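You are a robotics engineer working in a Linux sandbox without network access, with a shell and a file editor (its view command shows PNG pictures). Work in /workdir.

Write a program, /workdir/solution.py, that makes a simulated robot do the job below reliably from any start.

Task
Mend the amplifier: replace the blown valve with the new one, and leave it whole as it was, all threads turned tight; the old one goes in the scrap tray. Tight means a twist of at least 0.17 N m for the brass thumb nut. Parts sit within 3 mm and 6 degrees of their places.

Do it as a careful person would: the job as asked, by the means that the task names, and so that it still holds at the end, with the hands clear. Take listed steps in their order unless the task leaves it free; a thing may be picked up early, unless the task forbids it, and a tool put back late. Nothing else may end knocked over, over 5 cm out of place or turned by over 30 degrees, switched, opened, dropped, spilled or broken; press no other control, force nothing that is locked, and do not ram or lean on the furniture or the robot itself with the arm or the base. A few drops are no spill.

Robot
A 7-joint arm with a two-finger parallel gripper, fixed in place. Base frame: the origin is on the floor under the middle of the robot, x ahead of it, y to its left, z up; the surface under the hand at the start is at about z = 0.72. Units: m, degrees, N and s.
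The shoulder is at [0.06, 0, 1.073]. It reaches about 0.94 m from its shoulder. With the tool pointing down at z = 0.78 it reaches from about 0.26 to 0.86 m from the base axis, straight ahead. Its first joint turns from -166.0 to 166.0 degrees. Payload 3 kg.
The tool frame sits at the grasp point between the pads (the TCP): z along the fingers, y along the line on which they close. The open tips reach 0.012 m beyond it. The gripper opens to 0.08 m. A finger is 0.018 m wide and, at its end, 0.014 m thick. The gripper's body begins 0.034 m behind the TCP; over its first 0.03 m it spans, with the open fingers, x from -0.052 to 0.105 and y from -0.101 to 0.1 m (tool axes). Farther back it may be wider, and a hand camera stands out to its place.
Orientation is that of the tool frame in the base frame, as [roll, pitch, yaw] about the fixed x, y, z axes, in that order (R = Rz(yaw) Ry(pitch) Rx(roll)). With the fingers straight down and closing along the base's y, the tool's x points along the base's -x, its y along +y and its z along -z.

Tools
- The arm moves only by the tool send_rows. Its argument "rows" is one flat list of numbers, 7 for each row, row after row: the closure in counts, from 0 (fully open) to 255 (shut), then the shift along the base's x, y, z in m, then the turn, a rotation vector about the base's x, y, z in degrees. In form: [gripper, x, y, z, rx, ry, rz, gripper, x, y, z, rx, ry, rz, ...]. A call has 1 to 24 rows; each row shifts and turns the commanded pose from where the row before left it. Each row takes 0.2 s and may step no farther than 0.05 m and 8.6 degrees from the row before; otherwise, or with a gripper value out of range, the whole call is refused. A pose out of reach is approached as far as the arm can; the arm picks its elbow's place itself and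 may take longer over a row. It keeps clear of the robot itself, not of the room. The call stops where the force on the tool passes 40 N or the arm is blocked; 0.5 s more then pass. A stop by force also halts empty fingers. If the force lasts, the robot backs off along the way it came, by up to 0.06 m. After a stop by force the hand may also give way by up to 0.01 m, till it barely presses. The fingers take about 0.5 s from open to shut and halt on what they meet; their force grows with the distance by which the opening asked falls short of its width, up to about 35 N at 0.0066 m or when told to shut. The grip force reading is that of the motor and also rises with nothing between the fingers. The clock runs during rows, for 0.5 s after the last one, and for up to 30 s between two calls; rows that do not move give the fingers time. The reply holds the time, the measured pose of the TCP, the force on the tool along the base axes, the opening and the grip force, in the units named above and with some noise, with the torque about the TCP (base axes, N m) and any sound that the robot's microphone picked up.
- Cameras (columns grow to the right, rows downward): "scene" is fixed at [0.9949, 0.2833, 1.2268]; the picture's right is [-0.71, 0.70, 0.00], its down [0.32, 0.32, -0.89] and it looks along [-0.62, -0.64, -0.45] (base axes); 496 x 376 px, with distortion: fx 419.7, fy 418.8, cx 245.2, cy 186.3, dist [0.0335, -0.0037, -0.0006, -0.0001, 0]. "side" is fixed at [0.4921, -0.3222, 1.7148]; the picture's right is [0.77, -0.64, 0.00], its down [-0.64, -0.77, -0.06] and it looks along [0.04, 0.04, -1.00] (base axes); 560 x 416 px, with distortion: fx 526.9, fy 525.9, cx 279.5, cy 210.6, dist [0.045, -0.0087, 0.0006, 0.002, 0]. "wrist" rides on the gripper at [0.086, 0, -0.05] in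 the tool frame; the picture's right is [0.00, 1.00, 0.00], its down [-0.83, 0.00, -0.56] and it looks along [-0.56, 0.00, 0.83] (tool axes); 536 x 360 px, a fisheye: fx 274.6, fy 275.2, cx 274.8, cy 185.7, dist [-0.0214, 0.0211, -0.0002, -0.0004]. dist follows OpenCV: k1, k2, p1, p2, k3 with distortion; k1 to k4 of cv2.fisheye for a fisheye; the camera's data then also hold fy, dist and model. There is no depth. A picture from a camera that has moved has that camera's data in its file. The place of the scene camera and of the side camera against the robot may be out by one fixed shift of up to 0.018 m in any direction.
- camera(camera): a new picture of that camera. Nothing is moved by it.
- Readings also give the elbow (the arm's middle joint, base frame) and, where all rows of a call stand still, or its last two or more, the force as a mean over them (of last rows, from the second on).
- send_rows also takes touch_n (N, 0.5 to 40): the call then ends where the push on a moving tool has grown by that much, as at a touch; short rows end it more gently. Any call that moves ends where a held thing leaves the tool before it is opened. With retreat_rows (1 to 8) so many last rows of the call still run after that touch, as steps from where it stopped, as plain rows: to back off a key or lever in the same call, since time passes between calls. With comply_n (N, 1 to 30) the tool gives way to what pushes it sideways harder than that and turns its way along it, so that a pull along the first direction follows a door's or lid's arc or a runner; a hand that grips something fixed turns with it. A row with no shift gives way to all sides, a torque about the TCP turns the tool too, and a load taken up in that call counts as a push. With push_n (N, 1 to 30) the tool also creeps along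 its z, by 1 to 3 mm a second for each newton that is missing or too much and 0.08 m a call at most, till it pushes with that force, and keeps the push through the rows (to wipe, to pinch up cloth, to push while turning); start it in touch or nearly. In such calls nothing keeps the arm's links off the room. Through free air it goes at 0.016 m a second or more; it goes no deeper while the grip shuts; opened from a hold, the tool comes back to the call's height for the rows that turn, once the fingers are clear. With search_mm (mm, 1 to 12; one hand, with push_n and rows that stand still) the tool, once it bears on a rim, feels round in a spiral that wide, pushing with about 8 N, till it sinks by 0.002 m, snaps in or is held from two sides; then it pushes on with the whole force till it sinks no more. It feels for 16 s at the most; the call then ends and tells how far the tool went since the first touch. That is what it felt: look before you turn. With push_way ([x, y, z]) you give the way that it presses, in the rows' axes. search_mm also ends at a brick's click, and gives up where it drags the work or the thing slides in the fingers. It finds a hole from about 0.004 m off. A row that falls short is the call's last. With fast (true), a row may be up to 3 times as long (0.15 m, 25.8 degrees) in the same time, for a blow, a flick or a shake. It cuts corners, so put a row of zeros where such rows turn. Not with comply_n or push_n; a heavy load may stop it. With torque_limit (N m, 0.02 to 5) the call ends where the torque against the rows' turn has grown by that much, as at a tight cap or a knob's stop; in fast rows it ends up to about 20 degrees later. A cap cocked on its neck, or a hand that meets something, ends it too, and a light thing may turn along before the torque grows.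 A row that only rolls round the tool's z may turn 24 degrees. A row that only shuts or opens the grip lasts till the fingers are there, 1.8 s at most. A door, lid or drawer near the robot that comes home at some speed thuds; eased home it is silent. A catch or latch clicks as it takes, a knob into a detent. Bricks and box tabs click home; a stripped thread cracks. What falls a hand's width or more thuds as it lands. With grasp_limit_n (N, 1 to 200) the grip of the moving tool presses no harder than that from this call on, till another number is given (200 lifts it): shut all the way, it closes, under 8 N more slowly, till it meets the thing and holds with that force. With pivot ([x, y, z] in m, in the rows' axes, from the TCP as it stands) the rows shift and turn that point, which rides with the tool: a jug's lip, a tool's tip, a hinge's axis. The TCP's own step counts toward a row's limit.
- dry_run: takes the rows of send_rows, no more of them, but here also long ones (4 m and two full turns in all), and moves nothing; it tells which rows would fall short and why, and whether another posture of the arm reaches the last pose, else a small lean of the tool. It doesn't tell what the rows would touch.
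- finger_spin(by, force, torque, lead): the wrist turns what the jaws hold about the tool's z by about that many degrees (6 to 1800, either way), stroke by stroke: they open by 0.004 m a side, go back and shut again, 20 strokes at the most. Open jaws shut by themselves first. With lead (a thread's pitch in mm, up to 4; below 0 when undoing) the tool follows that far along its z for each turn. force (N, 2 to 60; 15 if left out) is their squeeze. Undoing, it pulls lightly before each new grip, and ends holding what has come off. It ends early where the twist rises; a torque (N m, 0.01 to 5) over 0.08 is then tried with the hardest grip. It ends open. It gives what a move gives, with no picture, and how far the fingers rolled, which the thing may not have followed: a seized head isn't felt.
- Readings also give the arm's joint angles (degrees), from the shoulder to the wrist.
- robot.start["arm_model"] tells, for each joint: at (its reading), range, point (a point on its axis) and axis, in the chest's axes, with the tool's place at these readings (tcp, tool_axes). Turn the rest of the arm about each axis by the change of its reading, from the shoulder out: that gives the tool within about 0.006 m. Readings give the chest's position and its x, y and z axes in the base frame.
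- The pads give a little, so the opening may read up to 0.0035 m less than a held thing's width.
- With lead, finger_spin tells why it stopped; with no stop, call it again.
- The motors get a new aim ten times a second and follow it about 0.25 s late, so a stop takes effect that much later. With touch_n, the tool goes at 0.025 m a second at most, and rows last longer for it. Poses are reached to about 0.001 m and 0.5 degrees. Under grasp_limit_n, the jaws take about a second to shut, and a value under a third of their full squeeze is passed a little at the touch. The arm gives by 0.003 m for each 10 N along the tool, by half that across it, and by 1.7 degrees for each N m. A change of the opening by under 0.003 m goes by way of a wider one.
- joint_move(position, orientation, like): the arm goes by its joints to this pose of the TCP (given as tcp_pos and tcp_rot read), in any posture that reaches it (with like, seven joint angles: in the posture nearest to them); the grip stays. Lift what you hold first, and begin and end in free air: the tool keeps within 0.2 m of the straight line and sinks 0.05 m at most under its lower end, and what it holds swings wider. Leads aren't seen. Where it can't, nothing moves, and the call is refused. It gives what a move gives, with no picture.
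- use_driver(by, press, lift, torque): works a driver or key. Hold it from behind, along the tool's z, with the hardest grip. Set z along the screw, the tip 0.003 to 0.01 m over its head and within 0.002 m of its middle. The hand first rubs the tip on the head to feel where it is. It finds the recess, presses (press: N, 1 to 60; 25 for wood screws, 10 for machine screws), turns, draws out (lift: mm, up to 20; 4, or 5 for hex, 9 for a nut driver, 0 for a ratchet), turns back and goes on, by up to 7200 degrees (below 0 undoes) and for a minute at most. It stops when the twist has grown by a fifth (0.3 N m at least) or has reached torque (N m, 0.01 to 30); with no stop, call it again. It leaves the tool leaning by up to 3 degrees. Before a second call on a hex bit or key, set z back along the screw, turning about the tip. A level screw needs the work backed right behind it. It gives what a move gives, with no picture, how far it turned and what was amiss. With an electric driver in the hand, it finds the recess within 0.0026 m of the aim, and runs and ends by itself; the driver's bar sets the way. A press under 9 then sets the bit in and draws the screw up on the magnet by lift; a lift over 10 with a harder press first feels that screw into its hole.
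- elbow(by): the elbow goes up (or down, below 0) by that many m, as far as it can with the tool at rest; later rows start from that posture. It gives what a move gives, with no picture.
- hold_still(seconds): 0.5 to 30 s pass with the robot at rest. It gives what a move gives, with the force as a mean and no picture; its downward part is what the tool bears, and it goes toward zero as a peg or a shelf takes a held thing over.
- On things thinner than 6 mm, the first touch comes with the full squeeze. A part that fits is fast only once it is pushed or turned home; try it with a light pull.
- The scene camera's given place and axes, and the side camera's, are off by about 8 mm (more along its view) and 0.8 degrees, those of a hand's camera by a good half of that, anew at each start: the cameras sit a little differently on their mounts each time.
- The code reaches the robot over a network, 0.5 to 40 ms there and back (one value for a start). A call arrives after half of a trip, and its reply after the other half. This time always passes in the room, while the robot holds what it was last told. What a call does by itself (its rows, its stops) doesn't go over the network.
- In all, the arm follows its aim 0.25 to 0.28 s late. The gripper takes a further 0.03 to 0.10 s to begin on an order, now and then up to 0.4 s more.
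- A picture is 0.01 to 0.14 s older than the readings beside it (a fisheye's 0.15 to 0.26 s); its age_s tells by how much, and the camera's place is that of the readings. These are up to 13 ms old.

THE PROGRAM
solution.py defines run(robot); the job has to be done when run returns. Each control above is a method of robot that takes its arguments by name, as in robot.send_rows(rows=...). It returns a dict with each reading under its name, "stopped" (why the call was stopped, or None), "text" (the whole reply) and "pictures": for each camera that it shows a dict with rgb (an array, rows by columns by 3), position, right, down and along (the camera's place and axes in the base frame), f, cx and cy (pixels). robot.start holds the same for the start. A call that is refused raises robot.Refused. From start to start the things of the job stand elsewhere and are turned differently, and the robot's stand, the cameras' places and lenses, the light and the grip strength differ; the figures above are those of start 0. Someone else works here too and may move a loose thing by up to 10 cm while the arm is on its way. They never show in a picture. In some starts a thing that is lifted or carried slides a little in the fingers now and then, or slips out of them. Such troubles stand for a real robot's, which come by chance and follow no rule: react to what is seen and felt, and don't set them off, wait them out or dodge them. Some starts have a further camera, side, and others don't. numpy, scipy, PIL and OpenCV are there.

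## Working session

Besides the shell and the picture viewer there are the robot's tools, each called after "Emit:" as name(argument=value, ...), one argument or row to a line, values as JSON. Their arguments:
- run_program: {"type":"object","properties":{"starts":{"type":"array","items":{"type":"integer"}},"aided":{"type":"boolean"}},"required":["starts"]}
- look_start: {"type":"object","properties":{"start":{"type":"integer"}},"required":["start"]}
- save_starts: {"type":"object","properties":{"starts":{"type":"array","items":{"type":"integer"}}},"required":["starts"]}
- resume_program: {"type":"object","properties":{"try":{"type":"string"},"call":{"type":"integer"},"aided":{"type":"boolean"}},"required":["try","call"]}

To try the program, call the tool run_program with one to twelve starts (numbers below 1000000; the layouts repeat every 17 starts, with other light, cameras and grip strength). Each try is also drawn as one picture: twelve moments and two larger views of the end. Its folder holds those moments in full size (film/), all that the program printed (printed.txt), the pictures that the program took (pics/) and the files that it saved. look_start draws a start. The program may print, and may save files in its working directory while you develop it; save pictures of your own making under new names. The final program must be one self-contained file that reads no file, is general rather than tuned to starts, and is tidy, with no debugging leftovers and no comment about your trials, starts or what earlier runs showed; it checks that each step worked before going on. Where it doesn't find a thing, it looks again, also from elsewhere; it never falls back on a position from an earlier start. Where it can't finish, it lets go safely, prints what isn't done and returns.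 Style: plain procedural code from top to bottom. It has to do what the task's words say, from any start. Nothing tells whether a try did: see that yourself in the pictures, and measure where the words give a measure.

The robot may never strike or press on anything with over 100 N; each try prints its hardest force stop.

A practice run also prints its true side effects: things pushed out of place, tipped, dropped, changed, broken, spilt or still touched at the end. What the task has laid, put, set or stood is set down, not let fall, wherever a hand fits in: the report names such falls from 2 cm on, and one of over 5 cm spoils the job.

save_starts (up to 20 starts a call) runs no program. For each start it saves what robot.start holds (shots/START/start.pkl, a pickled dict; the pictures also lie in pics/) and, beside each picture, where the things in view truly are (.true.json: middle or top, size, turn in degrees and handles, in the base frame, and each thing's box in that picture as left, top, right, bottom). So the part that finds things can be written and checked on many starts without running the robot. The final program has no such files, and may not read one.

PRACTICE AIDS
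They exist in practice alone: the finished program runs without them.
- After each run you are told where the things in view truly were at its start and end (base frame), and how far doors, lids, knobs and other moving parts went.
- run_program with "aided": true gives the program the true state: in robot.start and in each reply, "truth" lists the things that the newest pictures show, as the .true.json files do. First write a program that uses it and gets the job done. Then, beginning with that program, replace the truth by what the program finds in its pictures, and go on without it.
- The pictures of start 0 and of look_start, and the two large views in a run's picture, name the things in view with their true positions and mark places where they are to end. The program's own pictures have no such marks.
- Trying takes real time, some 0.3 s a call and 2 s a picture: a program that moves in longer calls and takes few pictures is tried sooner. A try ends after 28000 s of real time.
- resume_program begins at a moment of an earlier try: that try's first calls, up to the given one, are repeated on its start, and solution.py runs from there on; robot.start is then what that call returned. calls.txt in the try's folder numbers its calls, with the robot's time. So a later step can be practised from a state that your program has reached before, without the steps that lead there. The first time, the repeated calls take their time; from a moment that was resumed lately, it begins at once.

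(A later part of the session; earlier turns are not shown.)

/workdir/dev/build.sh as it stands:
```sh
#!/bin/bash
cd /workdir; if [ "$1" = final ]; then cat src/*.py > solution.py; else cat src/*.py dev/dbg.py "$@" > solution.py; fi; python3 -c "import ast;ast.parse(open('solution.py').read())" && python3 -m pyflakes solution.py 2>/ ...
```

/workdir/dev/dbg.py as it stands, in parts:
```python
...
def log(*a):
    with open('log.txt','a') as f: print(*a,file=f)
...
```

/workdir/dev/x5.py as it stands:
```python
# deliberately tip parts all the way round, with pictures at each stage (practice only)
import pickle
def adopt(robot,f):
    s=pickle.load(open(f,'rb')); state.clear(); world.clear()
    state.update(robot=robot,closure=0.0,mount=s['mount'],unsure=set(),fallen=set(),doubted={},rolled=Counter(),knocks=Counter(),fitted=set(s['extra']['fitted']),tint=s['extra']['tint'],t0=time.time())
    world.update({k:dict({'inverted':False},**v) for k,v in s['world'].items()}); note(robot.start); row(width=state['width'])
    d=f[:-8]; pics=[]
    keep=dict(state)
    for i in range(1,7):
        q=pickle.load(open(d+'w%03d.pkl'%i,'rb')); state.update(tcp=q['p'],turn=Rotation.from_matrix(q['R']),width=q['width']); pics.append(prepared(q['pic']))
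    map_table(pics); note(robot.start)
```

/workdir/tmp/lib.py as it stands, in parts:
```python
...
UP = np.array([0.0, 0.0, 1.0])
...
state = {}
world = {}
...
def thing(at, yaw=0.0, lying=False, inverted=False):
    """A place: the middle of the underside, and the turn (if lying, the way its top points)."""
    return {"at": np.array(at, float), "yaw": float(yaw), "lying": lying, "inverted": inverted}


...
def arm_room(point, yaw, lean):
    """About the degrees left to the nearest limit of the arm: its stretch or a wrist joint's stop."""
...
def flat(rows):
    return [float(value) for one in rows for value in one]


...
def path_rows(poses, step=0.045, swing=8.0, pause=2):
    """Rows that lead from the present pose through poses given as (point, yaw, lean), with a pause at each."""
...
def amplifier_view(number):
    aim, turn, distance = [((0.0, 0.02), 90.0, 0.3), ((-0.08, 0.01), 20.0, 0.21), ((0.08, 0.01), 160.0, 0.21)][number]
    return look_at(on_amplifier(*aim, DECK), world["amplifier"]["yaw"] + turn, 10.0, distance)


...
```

Emit:
run_program(
  starts=[18,43,28,37,34,22,44,46],
  aided=true,
)

```text
start 18: the program ran to its end; ended at 962 s after 605 calls; force stops 0; side effects: none; picture: runs/043_start18/film.png
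truly, at the start (base frame, m): practice amplifier middle [0.491, 0.389, 0.775], turned 2.0 degrees; valve cage middle [0.492, 0.359, 0.812], turned 2.0 degrees; tall output valve middle [0.496, 0.359, 0.807], turned 2.0 degrees; tall output valve middle [0.536, 0.36, 0.807], turned 2.0 degrees; new valve middle [0.721, 0.44, 0.748], turned 66.0 degrees; valve shield middle [0.448, 0.357, 0.799], turned 2.0 degrees; brass thumb nut middle [0.387, 0.355, 0.777], turned 2.0 degrees; brass thumb nut middle [0.598, 0.362, 0.777], turned 2.0 degrees; blown valve middle [0.448, 0.357, 0.797], turned 2.0 degrees; scrap tray top [0.766, 0.297, 0.724], turned -30.0 degrees
truly, at the end (base frame, m): practice amplifier middle [0.491, 0.388, 0.775], turned 1.0 degrees; valve cage middle [0.492, 0.358, 0.812], turned 1.0 degrees; tall output valve middle [0.496, 0.358, 0.807], turned 1.0 degrees; tall output valve middle [0.536, 0.359, 0.807], turned 1.0 degrees; new valve middle [0.448, 0.357, 0.797], turned 67.0 degrees; valve shield middle [0.448, 0.357, 0.799], turned 2.0 degrees; brass thumb nut middle [0.386, 0.355, 0.777], turned -103.0 degrees; brass thumb nut middle [0.598, 0.36, 0.777], turned -74.0 degrees; blown valve middle [0.768, 0.299, 0.752], turned 53.0 degrees; scrap tray top [0.766, 0.297, 0.724], turned -30.0 degrees; boom microphone middle [0.849, 0.467, 1.007], turned 135.0 degrees; scrap tray middle [0.766, 0.297, 0.734], turned -30.0 degrees
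Trouble: the fingers did not close on the left nut.
The amplifier is mended.

start 43: the program ran to its end; ended at 778 s after 504 calls; force stops 0; side effects: none; picture: runs/043_start43/film.png
truly, at the start (base frame, m): practice amplifier middle [0.618, -0.224, 0.775], turned -100.0 degrees; valve cage middle [0.589, -0.219, 0.812], turned -100.0 degrees; tall output valve middle [0.588, -0.223, 0.807], turned -100.0 degrees; tall output valve middle [0.581, -0.263, 0.807], turned -100.0 degrees; new valve middle [0.423, -0.04, 0.748], turned -165.0 degrees; valve shield middle [0.596, -0.176, 0.799], turned -100.0 degrees; brass thumb nut middle [0.607, -0.115, 0.777], turned -100.0 degrees; brass thumb nut middle [0.57, -0.324, 0.777], turned -100.0 degrees; blown valve middle [0.596, -0.176, 0.797], turned -100.0 degrees; scrap tray top [0.574, -0.462, 0.724], turned -107.0 degrees; spare valve holder middle [0.598, 0.113, 0.733], turned -69.0 degrees
truly, at the end (base frame, m): practice amplifier middle [0.616, -0.224, 0.775], turned -100.0 degrees; valve cage middle [0.586, -0.219, 0.812], turned -100.0 degrees; tall output valve middle [0.586, -0.223, 0.807], turned -100.0 degrees; tall output valve middle [0.579, -0.262, 0.807], turned -100.0 degrees; new valve middle [0.594, -0.176, 0.797], turned 94.0 degrees; valve shield middle [0.594, -0.176, 0.799], turned -100.0 degrees; brass thumb nut middle [0.605, -0.115, 0.777], turned -26.0 degrees; brass thumb nut middle [0.569, -0.323, 0.777], turned -127.0 degrees; blown valve middle [0.575, -0.462, 0.752], turned -41.0 degrees; scrap tray top [0.574, -0.462, 0.724], turned -107.0 degrees; boom microphone middle [0.78, -0.37, 1.007], turned 90.0 degrees; scrap tray middle [0.574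, -0.462, 0.734], turned -107.0 degrees
The amplifier is mended.

start 28: the program ran to its end; ended at 286 s after 254 calls; force stops 0; side effects: none; picture: runs/043_start28/film.png
truly, at the start (base frame, m): practice amplifier middle [0.546, 0.374, 0.775], turned -105.0 degrees; valve cage middle [0.517, 0.382, 0.812], turned -105.0 degrees; tall output valve middle [0.516, 0.378, 0.807], turned -105.0 degrees; tall output valve middle [0.505, 0.339, 0.807], turned -105.0 degrees; new valve middle [0.375, 0.462, 0.748], turned -67.0 degrees; valve shield middle [0.528, 0.424, 0.799], turned -105.0 degrees; brass thumb nut middle [0.545, 0.484, 0.777], turned -105.0 degrees; brass thumb nut middle [0.489, 0.28, 0.777], turned -105.0 degrees; scrap tray top [0.823, 0.276, 0.724], turned -104.0 degrees
truly, at the end (base frame, m): practice amplifier middle [0.545, 0.374, 0.775], turned -105.0 degrees; valve cage middle [0.516, 0.382, 0.812], turned -105.0 degrees; tall output valve middle [0.515, 0.378, 0.807], turned -105.0 degrees; tall output valve middle [0.505, 0.339, 0.807], turned -105.0 degrees; new valve middle [0.375, 0.462, 0.748], turned -67.0 degrees; valve shield middle [0.528, 0.424, 0.799], turned -105.0 degrees; brass thumb nut middle [0.58, 0.513, 0.732], turned -45.0 degrees; brass thumb nut middle [0.489, 0.279, 0.777], turned -105.0 degrees; scrap tray top [0.823, 0.276, 0.724], turned -104.0 degrees
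Trouble: the hand was stopped on its way.
Trouble: the left nut was not found.
Trouble: the left nut was not found.
Trouble: the left nut was not found.
Trouble: the left nut was not found.
Trouble: the left nut was not found.
Not done: take off the left nut, take off the right nut, take off the cage, take off the shield, scrap the blown valve, put in the new valve, put on the shield, put on the cage, do up the left nut, do up the right nut, withdraw the hand.

start 37: the program ran to its end; ended at 888 s after 624 calls; force stops 0; side effects: none; picture: runs/043_start37/film.png
truly, at the start (base frame, m): practice amplifier middle [0.578, 0.512, 0.775], turned -58.0 degrees; valve cage middle [0.552, 0.496, 0.812], turned -58.0 degrees; tall output valve middle [0.554, 0.493, 0.807], turned -58.0 degrees; tall output valve middle [0.575, 0.459, 0.807], turned -58.0 degrees; new valve middle [0.381, 0.616, 0.748], turned 160.0 degrees; valve shield middle [0.529, 0.534, 0.799], turned -58.0 degrees; brass thumb nut middle [0.497, 0.587, 0.777], turned -58.0 degrees; brass thumb nut middle [0.608, 0.406, 0.777], turned -58.0 degrees; blown valve middle [0.529, 0.534, 0.797], turned -58.0 degrees; scrap tray top [0.706, 0.271, 0.724], turned -51.0 degrees; scrap tray middle [0.706, 0.271, 0.734], turned -51.0 degrees
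truly, at the end (base frame, m): practice amplifier middle [0.577, 0.512, 0.775], turned -58.0 degrees; valve cage middle [0.552, 0.496, 0.812], turned -58.0 degrees; tall output valve middle [0.554, 0.493, 0.807], turned -58.0 degrees; tall output valve middle [0.575, 0.459, 0.807], turned -58.0 degrees; new valve middle [0.529, 0.534, 0.797], turned 131.0 degrees; valve shield middle [0.529, 0.534, 0.799], turned -59.0 degrees; brass thumb nut middle [0.496, 0.586, 0.777], turned 179.0 degrees; brass thumb nut middle [0.607, 0.406, 0.777], turned 161.0 degrees; blown valve middle [0.707, 0.271, 0.752], turned -6.0 degrees; scrap tray top [0.706, 0.271, 0.724], turned -51.0 degrees; boom microphone middle [0.778, 0.467, 1.007], turned 135.0 degrees; scrap tray middle [0.706, 0.271, 0.734], turned -51.0 degrees
The amplifier is mended.

start 34: the program ran to its end; ended at 155 s after 704 calls; force stops 0; side effects: none; picture: runs/043_start34/film.png
truly, at the start (base frame, m): practice amplifier middle [0.621, -0.231, 0.775], turned -76.0 degrees; valve cage middle [0.592, -0.238, 0.812], turned -76.0 degrees; tall output valve middle [0.593, -0.242, 0.807], turned -76.0 degrees; tall output valve middle [0.602, -0.281, 0.807], turned -76.0 degrees; new valve middle [0.684, -0.026, 0.748], turned -18.0 degrees; valve shield middle [0.581, -0.195, 0.799], turned -76.0 degrees; brass thumb nut middle [0.566, -0.135, 0.777], turned -76.0 degrees; brass thumb nut middle [0.617, -0.341, 0.777], turned -76.0 degrees; blown valve middle [0.581, -0.195, 0.797], turned -76.0 degrees; scrap tray top [0.587, -0.484, 0.724], turned 3.0 degrees; spare valve holder middle [0.594, -0.016, 0.733], turned -74.0 degrees
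truly, at the end (base frame, m): practice amplifier middle [0.621, -0.231, 0.775], turned -76.0 degrees; valve cage middle [0.592, -0.238, 0.812], turned -76.0 degrees; tall output valve middle [0.593, -0.242, 0.807], turned -76.0 degrees; tall output valve middle [0.602, -0.281, 0.807], turned -76.0 degrees; new valve middle [0.684, -0.026, 0.748], turned -18.0 degrees; valve shield middle [0.581, -0.195, 0.799], turned -76.0 degrees; brass thumb nut middle [0.462, -0.229, 0.727], turned -99.0 degrees; brass thumb nut middle [0.617, -0.341, 0.777], turned -76.0 degrees; blown valve middle [0.581, -0.195, 0.797], turned -76.0 degrees; scrap tray top [0.587, -0.484, 0.724], turned 3.0 degrees; spare valve holder middle [0.594, -0.016, 0.733], turned -74.0 degrees; scrap tray middle [0.587, -0.484, 0.734], turned 3.0 degrees
Trouble: there is no clear way for the hand.
Trouble: there is no clear way for the hand.
Trouble: there is no clear way for the hand.
Trouble: there is no clear way for the hand.
Trouble: there is no clear way for the hand.
Trouble: there is no clear way for the hand.
Not done: take off the right nut, take off the cage, take off the shield, scrap the blown valve, put in the new valve, put on the shield, put on the cage, do up the left nut, do up the right nut, withdraw the hand.

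start 22: the program ran to its end; ended at 818 s after 528 calls; force stops 0; side effects: none; picture: runs/043_start22/film.png
truly, at the start (base frame, m): practice amplifier middle [0.134, -0.497, 0.775], turned -115.0 degrees; valve cage middle [0.107, -0.484, 0.812], turned -115.0 degrees; tall output valve middle [0.105, -0.488, 0.807], turned -115.0 degrees; tall output valve middle [0.088, -0.524, 0.807], turned -115.0 degrees; new valve middle [0.339, -0.613, 0.748], turned -21.0 degrees; valve shield middle [0.126, -0.444, 0.799], turned -115.0 degrees; brass thumb nut middle [0.152, -0.388, 0.777], turned -115.0 degrees; brass thumb nut middle [0.062, -0.58, 0.777], turned -115.0 degrees; blown valve middle [0.126, -0.444, 0.797], turned -115.0 degrees; scrap tray top [0.293, -0.715, 0.724], turned -59.0 degrees; spare valve holder middle [0.424, -0.342, 0.733], turned -128.0 degrees
truly, at the end (base frame, m): practice amplifier middle [0.134, -0.495, 0.775], turned -115.0 degrees; valve cage middle [0.107, -0.484, 0.812], turned -115.0 degrees; tall output valve middle [0.105, -0.486, 0.807], turned -115.0 degrees; tall output valve middle [0.088, -0.522, 0.807], turned -115.0 degrees; new valve middle [0.126, -0.443, 0.797], turned -168.0 degrees; valve shield middle [0.126, -0.443, 0.799], turned -115.0 degrees; brass thumb nut middle [0.152, -0.387, 0.777], turned -115.0 degrees; brass thumb nut middle [0.061, -0.578, 0.777], turned 35.0 degrees; blown valve middle [0.293, -0.717, 0.752], turned -72.0 degrees; scrap tray top [0.293, -0.715, 0.724], turned -59.0 degrees; boom microphone middle [0.254, -0.849, 1.007], turned 45.0 degrees
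The amplifier is mended.

start 44: the program ran to its end; ended at 811 s after 552 calls; force stops 0; side effects: none; picture: runs/043_start44/film.png
truly, at the start (base frame, m): practice amplifier middle [0.545, 0.374, 0.775], turned -69.0 degrees; valve cage middle [0.517, 0.363, 0.812], turned -69.0 degrees; tall output valve middle [0.518, 0.359, 0.807], turned -69.0 degrees; tall output valve middle [0.533, 0.322, 0.807], turned -69.0 degrees; new valve middle [0.413, 0.668, 0.748], turned 167.0 degrees; valve shield middle [0.501, 0.404, 0.799], turned -69.0 degrees; brass thumb nut middle [0.478, 0.461, 0.777], turned -69.0 degrees; brass thumb nut middle [0.555, 0.264, 0.777], turned -69.0 degrees; blown valve middle [0.501, 0.404, 0.797], turned -69.0 degrees; scrap tray top [0.73, 0.215, 0.724], turned -34.0 degrees
truly, at the end (base frame, m): practice amplifier middle [0.544, 0.373, 0.775], turned -69.0 degrees; valve cage middle [0.515, 0.363, 0.812], turned -69.0 degrees; tall output valve middle [0.517, 0.359, 0.807], turned -69.0 degrees; tall output valve middle [0.532, 0.321, 0.807], turned -69.0 degrees; new valve middle [0.5, 0.403, 0.797], turned 130.0 degrees; valve shield middle [0.5, 0.403, 0.799], turned -69.0 degrees; brass thumb nut middle [0.478, 0.461, 0.777], turned 31.0 degrees; brass thumb nut middle [0.554, 0.263, 0.777], turned -106.0 degrees; blown valve middle [0.732, 0.216, 0.752], turned -11.0 degrees; scrap tray top [0.73, 0.215, 0.724], turned -34.0 degrees; boom microphone middle [0.849, 0.396, 1.007], turned 135.0 degrees; scrap tray middle [0.73, 0.215, 0.734], turned -34.0 degrees
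The amplifier is mended.

start 46: the program ran to its end; ended at 867 s after 560 calls; force stops 0; side effects: none; picture: runs/043_start46/film.png
truly, at the start (base frame, m): practice amplifier middle [0.541, 0.412, 0.775], turned 3.0 degrees; valve cage middle [0.542, 0.382, 0.812], turned 3.0 degrees; tall output valve middle [0.546, 0.382, 0.807], turned 3.0 degrees; tall output valve middle [0.586, 0.384, 0.807], turned 3.0 degrees; new valve middle [0.279, 0.6, 0.748], turned 119.0 degrees; valve shield middle [0.498, 0.379, 0.799], turned 3.0 degrees; brass thumb nut middle [0.436, 0.376, 0.777], turned 3.0 degrees; brass thumb nut middle [0.648, 0.387, 0.777], turned 3.0 degrees; blown valve middle [0.498, 0.379, 0.797], turned 3.0 degrees; scrap tray top [0.75, 0.22, 0.724], turned -71.0 degrees
truly, at the end (base frame, m): practice amplifier middle [0.54, 0.41, 0.775], turned 2.0 degrees; valve cage middle [0.54, 0.381, 0.812], turned 2.0 degrees; tall output valve middle [0.545, 0.38, 0.807], turned 2.0 degrees; tall output valve middle [0.585, 0.382, 0.807], turned 2.0 degrees; new valve middle [0.498, 0.378, 0.797], turned 90.0 degrees; valve shield middle [0.497, 0.378, 0.799], turned 3.0 degrees; brass thumb nut middle [0.435, 0.376, 0.777], turned 96.0 degrees; brass thumb nut middle [0.647, 0.384, 0.777], turned 103.0 degrees; blown valve middle [0.751, 0.22, 0.752], turned 48.0 degrees; scrap tray top [0.75, 0.22, 0.724], turned -71.0 degrees; boom microphone middle [0.849, 0.396, 1.007], turned 135.0 degrees; scrap tray middle [0.75, 0.22, 0.734], turned -71.0 degrees; spare valve holder middle [0.35, 0.556, 0.733], turned -48.0 degrees
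Trouble: the right nut is not where it was.
The amplifier is mended.
```

```bash
cd /workdir; echo "### 28"; sed -n '/== take_off_nut/,$p' runs/043_start28/log.txt | cut -c1-200 | head -42; echo "### 34"; tail -n +18 runs/043_start34/log.txt | cut -c1-200 | head -14; wc -l tmp/mock2.out; grep -v ' OK$' tmp/mock2.out | cut -c1-260
```

```text
### 28
== take_off_nut left nut t33 c21 real 53
  amp w011 (0.5158 0.3814 0.720 y254.9) 0.76 e 0.7 -31.1 y-0.1
  nut_room [ 38. 115.  97. 133.]
  confirm amplifier w012 0.73 near 0.73 at 1.5 e 0.7 -31.1 y-0.1 
  grasped t52 c32 [0.4 0.1 0.5] y97 l38 F [2.02, 0.69, 0.3] Tz -0.01 w 0.0241 q3 11 q6 90 
  regrip t100 c57 [ 0.1 -0.   0.7] y115 l38 F [-2.13, -1.02, 0.53] Tz 0.01 w 0.0232 q3 10 q6 77 
  force [-2.5  -1.27  0.88]
  force [-1.4   2.23 -4.8 ]
  regrip t117 c72 [ 0.3 -0.1  0.2] y115 l38 F [-1.47, -1.46, 0.62] Tz -0.03 w 0.0234 q3 10 q6 77 
  force [-2.41 -2.77  1.16]
  force [-2.93 -0.29 -5.4 ]
  regrip t135 c88 [-0.2 -0.3  0.3] y115 l38 F [1.06, 0.64, 0.25] Tz -0.03 w 0.0234 q3 10 q6 77 
  force [ 1.91  0.45 -0.13]
  force [-0.1  -0.11 -0.5 ]
  lifted t142 c93 [0.5445 0.484  0.8317] y115 l38 F [1.4, 0.4, -0.1] Tz 0.03 w 0.0234 q3 10 q6 79 
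   send t144 c95 [0.5407 0.4581 0.9027] y101 l38 F [0.1, -1.8, 0.6] Tz -0.06 w 0.0 q3 10 q6 89 ['row 9: the held thing left the tool']
!! take_off_nut:left nut/park:left nut/park:left nut/set_down:left nut/travel: the hand was stopped on its way t144 c95 [0.5407 0.4581 0.9027] y101 l38 F [0.1, -1.8, 0.6] Tz -0.06 w 0.0 q3 10 q6 89 ['
let_go t144 c95 [0.5407 0.4581 0.9027] y101 l38 F [0.1, -1.8, 0.6] Tz -0.06 w 0.0 q3 10 q6 89 ['row 9: the held thing left the tool']
== find left nut t145 c96 real 198
  cand left nut w014 0.31(0.5812 0.5151 0.720 y90.0 L) 0.25(0.5407 0.5016 0.768 y84.0 L)
  inspect left nut False False False
  cand left nut w017 
  cand left nut w020 
  cand left nut w023 
!! find:left nut: the left nut was not found t176 c118 [-0.0629  0.4647  1.0537] y104 l8 F [-0.58, -0.12, -0.12] Tz 0.0 w 0.035 q3 47 q6 68 
let_go t176 c118 [-0.0629  0.4647  1.0537] y104 l8 F [-0.58, -0.12, -0.12] Tz 0.0 w 0.035 q3 47 q6 68 
== find left nut t179 c119 real 243
  cand left nut w026 
  cand left nut w029 
  cand left nut w032 
!! find:left nut: the left nut was not found t204 c137 [-0.0568  0.4621  1.0499] y104 l8 F [-0.37, -0.11, -0.04] Tz 0.0 w 0.05 q3 47 q6 67 
let_go t204 c137 [-0.0568  0.4621  1.0499] y104 l8 F [-0.37, -0.11, -0.04] Tz 0.0 w 0.05 q3 47 q6 67 
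== find left nut t206 c138 real 280
  cand left nut w035 
  cand left nut w038 
  cand left nut w041 
!! find:left nut: the left nut was not found t230 c156 [-0.0548  0.465   1.0514] y104 l8 F [-0.52, -0.22, -0.07] Tz 0.02 w 0.0651 q3 47 q6 67 
let_go t230 c156 [-0.0548  0.465   1.0514] y104 l8 F [-0.52, -0.22, -0.07] Tz 0.02 w 0.0651 q3 47 q6 67 
== find left nut t233 c157 real 317
  cand left nut w044 
  cand left nut w047 
  cand left nut w050 
### 34
  regrip t103 c59 [-0.3 -0.2 -0.1] y-60 l-30 F [0.17, 0.11, 0.02] Tz 0.02 w 0.0239 q3 -49 q6 -5 
  force [-0.09 -0.04 -0.05]
  force [ 0.26  0.01 -0.32]
  lifted t109 c64 [ 0.5664 -0.1352  0.8318] y-60 l-30 F [-0.5, 0.4, 0.1] Tz -0.01 w 0.0239 q3 -52 q6 0 
  release (0.4622 -0.2284 0.720 y30.3) t124 c71 [0.  0.  0.5] y30 l-30 F [-0.1, 0.6, 0.9] Tz 0.01 w 0.0239 q3 24 q6 -20 ['row 3: touch']
== take_off_nut right nut t127 c73 real 187
!! take_off_nut:right nut/check_amplifier/travel: there is no clear way for the hand t127 c73 [ 0.462  -0.2283  0.7828] y30 l-30 F [0.6, -0.4, -0.6] Tz 0.03 w 0.04 q3 22 q6 -23 
let_go t127 c73 [ 0.462  -0.2283  0.7828] y30 l-30 F [0.6, -0.4, -0.6] Tz 0.03 w 0.04 q3 22 q6 -23 
== take_off_nut right nut t132 c74 real 222
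!! take_off_nut:right nut/check_amplifier/travel: there is no clear way for the hand t132 c74 [ 0.4622 -0.2281  0.7827] y30 l-30 F [0.04, -0.15, -0.07] Tz -0.03 w 0.0552 q3 22 q6 -23 
let_go t132 c74 [ 0.4622 -0.2281  0.7827] y30 l-30 F [0.04, -0.15, -0.07] Tz -0.03 w 0.0552 q3 22 q6 -23 
== take_off_nut right nut t137 c75 real 256
!! take_off_nut:right nut/check_amplifier/travel: there is no clear way for the hand t137 c75 [ 0.4622 -0.2281  0.7827] y30 l-30 F [0.22, -0.04, 0.14] Tz -0.02 w 0.0702 q3 22 q6 -23 
let_go t137 c75 [ 0.4622 -0.2281  0.7827] y30 l-30 F [0.22, -0.04, 0.14] Tz -0.02 w 0.0702 q3 22 q6 -23 
150 tmp/mock2.out
40 amp r0.59 rel -45 valve r0.62 L rel -28 tray r0.84 t220 FAIL Trouble: there is no room for the hand at the new valve.
52 amp r0.55 rel -37 valve r0.77 L rel 45 tray r0.77 t221 FAIL Trouble: there is no room for the hand at the new valve.
56 amp r0.47 rel -21 valve r0.70  rel -80 tray r0.77 t14 FAIL Trouble: there is no room for the hand at the left nut.
63 amp r0.68 rel -17 valve r0.64  rel 99 tray r0.75 t79 FAIL Trouble: there is no room for the hand at the right nut.
66 amp r0.76 rel -139 valve r0.69 L rel -136 tray r0.81 t15 FAIL Trouble: there is no room for the hand at the left nut.
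122 amp r0.65 rel -112 valve r0.71 L rel 166 tray r0.72 t220 FAIL Trouble: there is no room for the hand at the new valve.
131 amp r0.70 rel -12 valve r0.67  rel -139 tray r0.68 t86 FAIL Trouble: there is no room for the hand at the right nut.
134 amp r0.74 rel -140 valve r0.72  rel -42 tray r0.84 t15 FAIL Trouble: there is no room for the hand at the left nut.
```

```bash
cd /workdir; awk '$2>=122 && $2<=128' runs/043_start34/calls.txt | awk '{print $4}' | uniq -c | head; awk '$2>=122 && $2<=127.6' runs/043_start34/calls.txt | head -8; ls runs/043_start34/w*.pkl | tail -1
cat dev/x5.py > dev/x7.py; cat >> dev/x7.py <<'E'
def run(robot):
    adopt(robot,'/workdir/runs/043_start34/w012.pkl'); state['fitted'].discard('left nut'); world['left nut']=thing((.4622,-.2284,.72))
    log(state['reply']['joint angles'],state['reply']['elbow'])
    p,y,l=state['tcp'],state['yaw'],state['lean']
    for tag,way in (('up',[(p+.06*UP,y,l)]),('up16',[(p+.06*UP,y,l+16)]),('up16 high',[(p+.15*UP,y,l+16)]),('up30',[(p+.06*UP,y,0)]),('up30 high',[(p+.15*UP,y,0)]),('stay',[(p,y,l)])):
        r=robot.dry_run(rows=flat(path_rows(way,.3,40.,0))); log(tag,'%.0f'%arm_room(*way[0]),r['text'][:400])
    class Spy:
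        Refused=robot.Refused
        def dry_run(s,rows):
            r=robot.dry_run(rows=rows); s.n=getattr(s,'n',0)+1
            if s.n in (1,2,40,41,90,91): log(np.reshape(rows,(-1,7))[:,1:].round(2).tolist(),r['text'][:500])
            return r
    state['robot']=Spy()
    try: amplifier_view(0)
    except Exception as e: log('exc',e)
E
dev/build.sh dev/x7.py
```

```text
      4 send_rows
     35 dry_run
83 123.3 s send_rows
84 124.3 s send_rows
85 125.3 s send_rows
86 126.6 s send_rows
87 126.6 s dry_run
88 126.7 s dry_run
89 126.7 s dry_run
90 126.7 s dry_run
runs/043_start34/w012.pkl
```

Emit:
resume_program(
  try="043_start34",
  call=86,
)

```text
start 34: the program ran to its end; ended at 130 s after 108 calls; force stops 0; side effects: none; picture: runs/044_start34/film.png
truly, at the start (base frame, m): practice amplifier middle [0.621, -0.231, 0.775], turned -76.0 degrees; valve cage middle [0.592, -0.238, 0.812], turned -76.0 degrees; tall output valve middle [0.593, -0.242, 0.807], turned -76.0 degrees; tall output valve middle [0.602, -0.281, 0.807], turned -76.0 degrees; new valve middle [0.684, -0.026, 0.748], turned -18.0 degrees; valve shield middle [0.581, -0.195, 0.799], turned -76.0 degrees; brass thumb nut middle [0.566, -0.135, 0.777], turned -76.0 degrees; brass thumb nut middle [0.617, -0.341, 0.777], turned -76.0 degrees; blown valve middle [0.581, -0.195, 0.797], turned -76.0 degrees; scrap tray top [0.587, -0.484, 0.724], turned 3.0 degrees; spare valve holder middle [0.594, -0.016, 0.733], turned -74.0 degrees
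truly, at the end (base frame, m): practice amplifier middle [0.621, -0.231, 0.775], turned -76.0 degrees; valve cage middle [0.592, -0.238, 0.812], turned -76.0 degrees; tall output valve middle [0.593, -0.242, 0.807], turned -76.0 degrees; tall output valve middle [0.602, -0.281, 0.807], turned -76.0 degrees; new valve middle [0.684, -0.026, 0.748], turned -18.0 degrees; valve shield middle [0.581, -0.195, 0.799], turned -76.0 degrees; brass thumb nut middle [0.462, -0.229, 0.727], turned -99.0 degrees; brass thumb nut middle [0.617, -0.341, 0.777], turned -76.0 degrees; blown valve middle [0.581, -0.195, 0.797], turned -76.0 degrees; scrap tray top [0.587, -0.484, 0.724], turned 3.0 degrees; spare valve holder middle [0.594, -0.016, 0.733], turned -74.0 degrees; scrap tray middle [0.587, -0.484, 0.734], turned 3.0 degrees
```

```bash
cd /workdir; cut -c1-700 runs/044_start34/log.txt
```

```text
[-70.4, 42.1, 22.3, 119.0, -138.8, -23.3, 57.5] [0.1806, -0.2427, 1.2566]
up 34 every row is in reach
up16 44 every row is in reach
up16 high 59 would fall short: row 1 (row 1: joint 5, 6 at its end (1 is at the shoulder); short by 0.057 m and 6.0 degrees; another posture of the arm reaches the last pose)
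up30 54 would fall short: row 1 (row 1: joint 5, 6 at its end (1 is at the shoulder); short by 0.018 m and 9.0 degrees; another posture of the arm reaches the last pose)
up30 high 68 would fall short: row 1 (row 1: joint 5, 6 at its end (1 is at the shoulder); short by 0.075 m and 15.0 degrees; another posture of the arm reaches the last pose)
stay 26 every row is in reach
[[0.0, 0.0, 0.05, -0.07, -0.04, -0.0], [0.05, -0.01, 0.07, -8.8, 17.98, -8.24], [0.05, -0.01, 0.07, -6.11, 19.06, -8.24]] would fall short: row 2, 3 (row 2: joint 5, 6 at its end (1 is at the shoulder); short by 0.042 m and 10.0 degrees; another posture of the arm reaches the last pose)
[[0.0, 0.0, 0.05, -0.07, -0.04, -0.0], [0.0, 0.0, 0.0, -15.11, 25.92, 0.0], [0.1, -0.02, 0.15, 0.0, 0.0, -16.64], [0.0, 0.0, 0.0, -2.35, 9.72, 0.0]] would fall short: row 2, 3, 4 (row 2: joint 5, 6 at its end (1 is at the shoulder); short by 0.003 m and 9.0 degrees; another posture of the arm reaches the last pose)
[[0.0, 0.0, 0.08, -4.1, 6.87, 0.01], [0.0, 0.0, 0.0, -11.08, 19.0, -0.0], [0.1, -0.02, 0.12, 0.0, 0.0, -16.64], [0.0, 0.0, 0.0, -2.35, 9.72, 0.0]] would fall short: row 2, 3, 4 (row 2: joint 5, 6 at its end (1 is at the shoulder); short by 0.002 m and 15.0 degrees; another posture of the arm reaches the last pose)
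[[0.0, 0.0, 0.09, -4.1, 6.87, 0.01], [0.1, -0.02, 0.1, -11.99, 29.79, -16.2]] would fall short: row 2 (row 2: joint 5, 6 at its end (1 is at the shoulder); short by 0.141 m and 35.0 degrees; another posture of the arm reaches the last pose)
[[0.0, 0.0, 0.2, -8.13, 13.78, 0.01], [0.0, 0.0, 0.0, -7.05, 12.09, 0.0], [0.1, -0.02, 0.0, 0.0, 0.0, -16.64], [0.0, 0.0, 0.0, -2.35, 9.72, 0.0], [0.0, 0.0, -0.0, 0.0, 0.0, 0.0]] would fall short: row 1, 2, 3, 4, 5 (row 1: joint 5, 6 at its end (1 is at the shoulder); short by 0.096 m and 8.0 degrees; another posture of the arm reaches the last pose)
[[0.0, 0.0, 0.21, -8.13, 13.78, 0.01], [0.1, -0.02, 0.0, -8.99, 22.34, -16.4], [0.0, 0.0, -0.02, 0.0, 0.0, 0.0]] would fall short: row 1, 2, 3 (row 1: joint 5, 6 at its end (1 is at the shoulder); short by 0.107 m and 8.0 degrees; another posture of the arm reaches the last pose)
!! travel: there is no clear way for the hand t127 c0 [ 0.4622 -0.2284  0.7828] y30 l-30 F [-0.1, -0.2, -0.5] Tz 0.01 w 0.0398 q3 22 q6 -23 
exc there is no clear way for the hand
```

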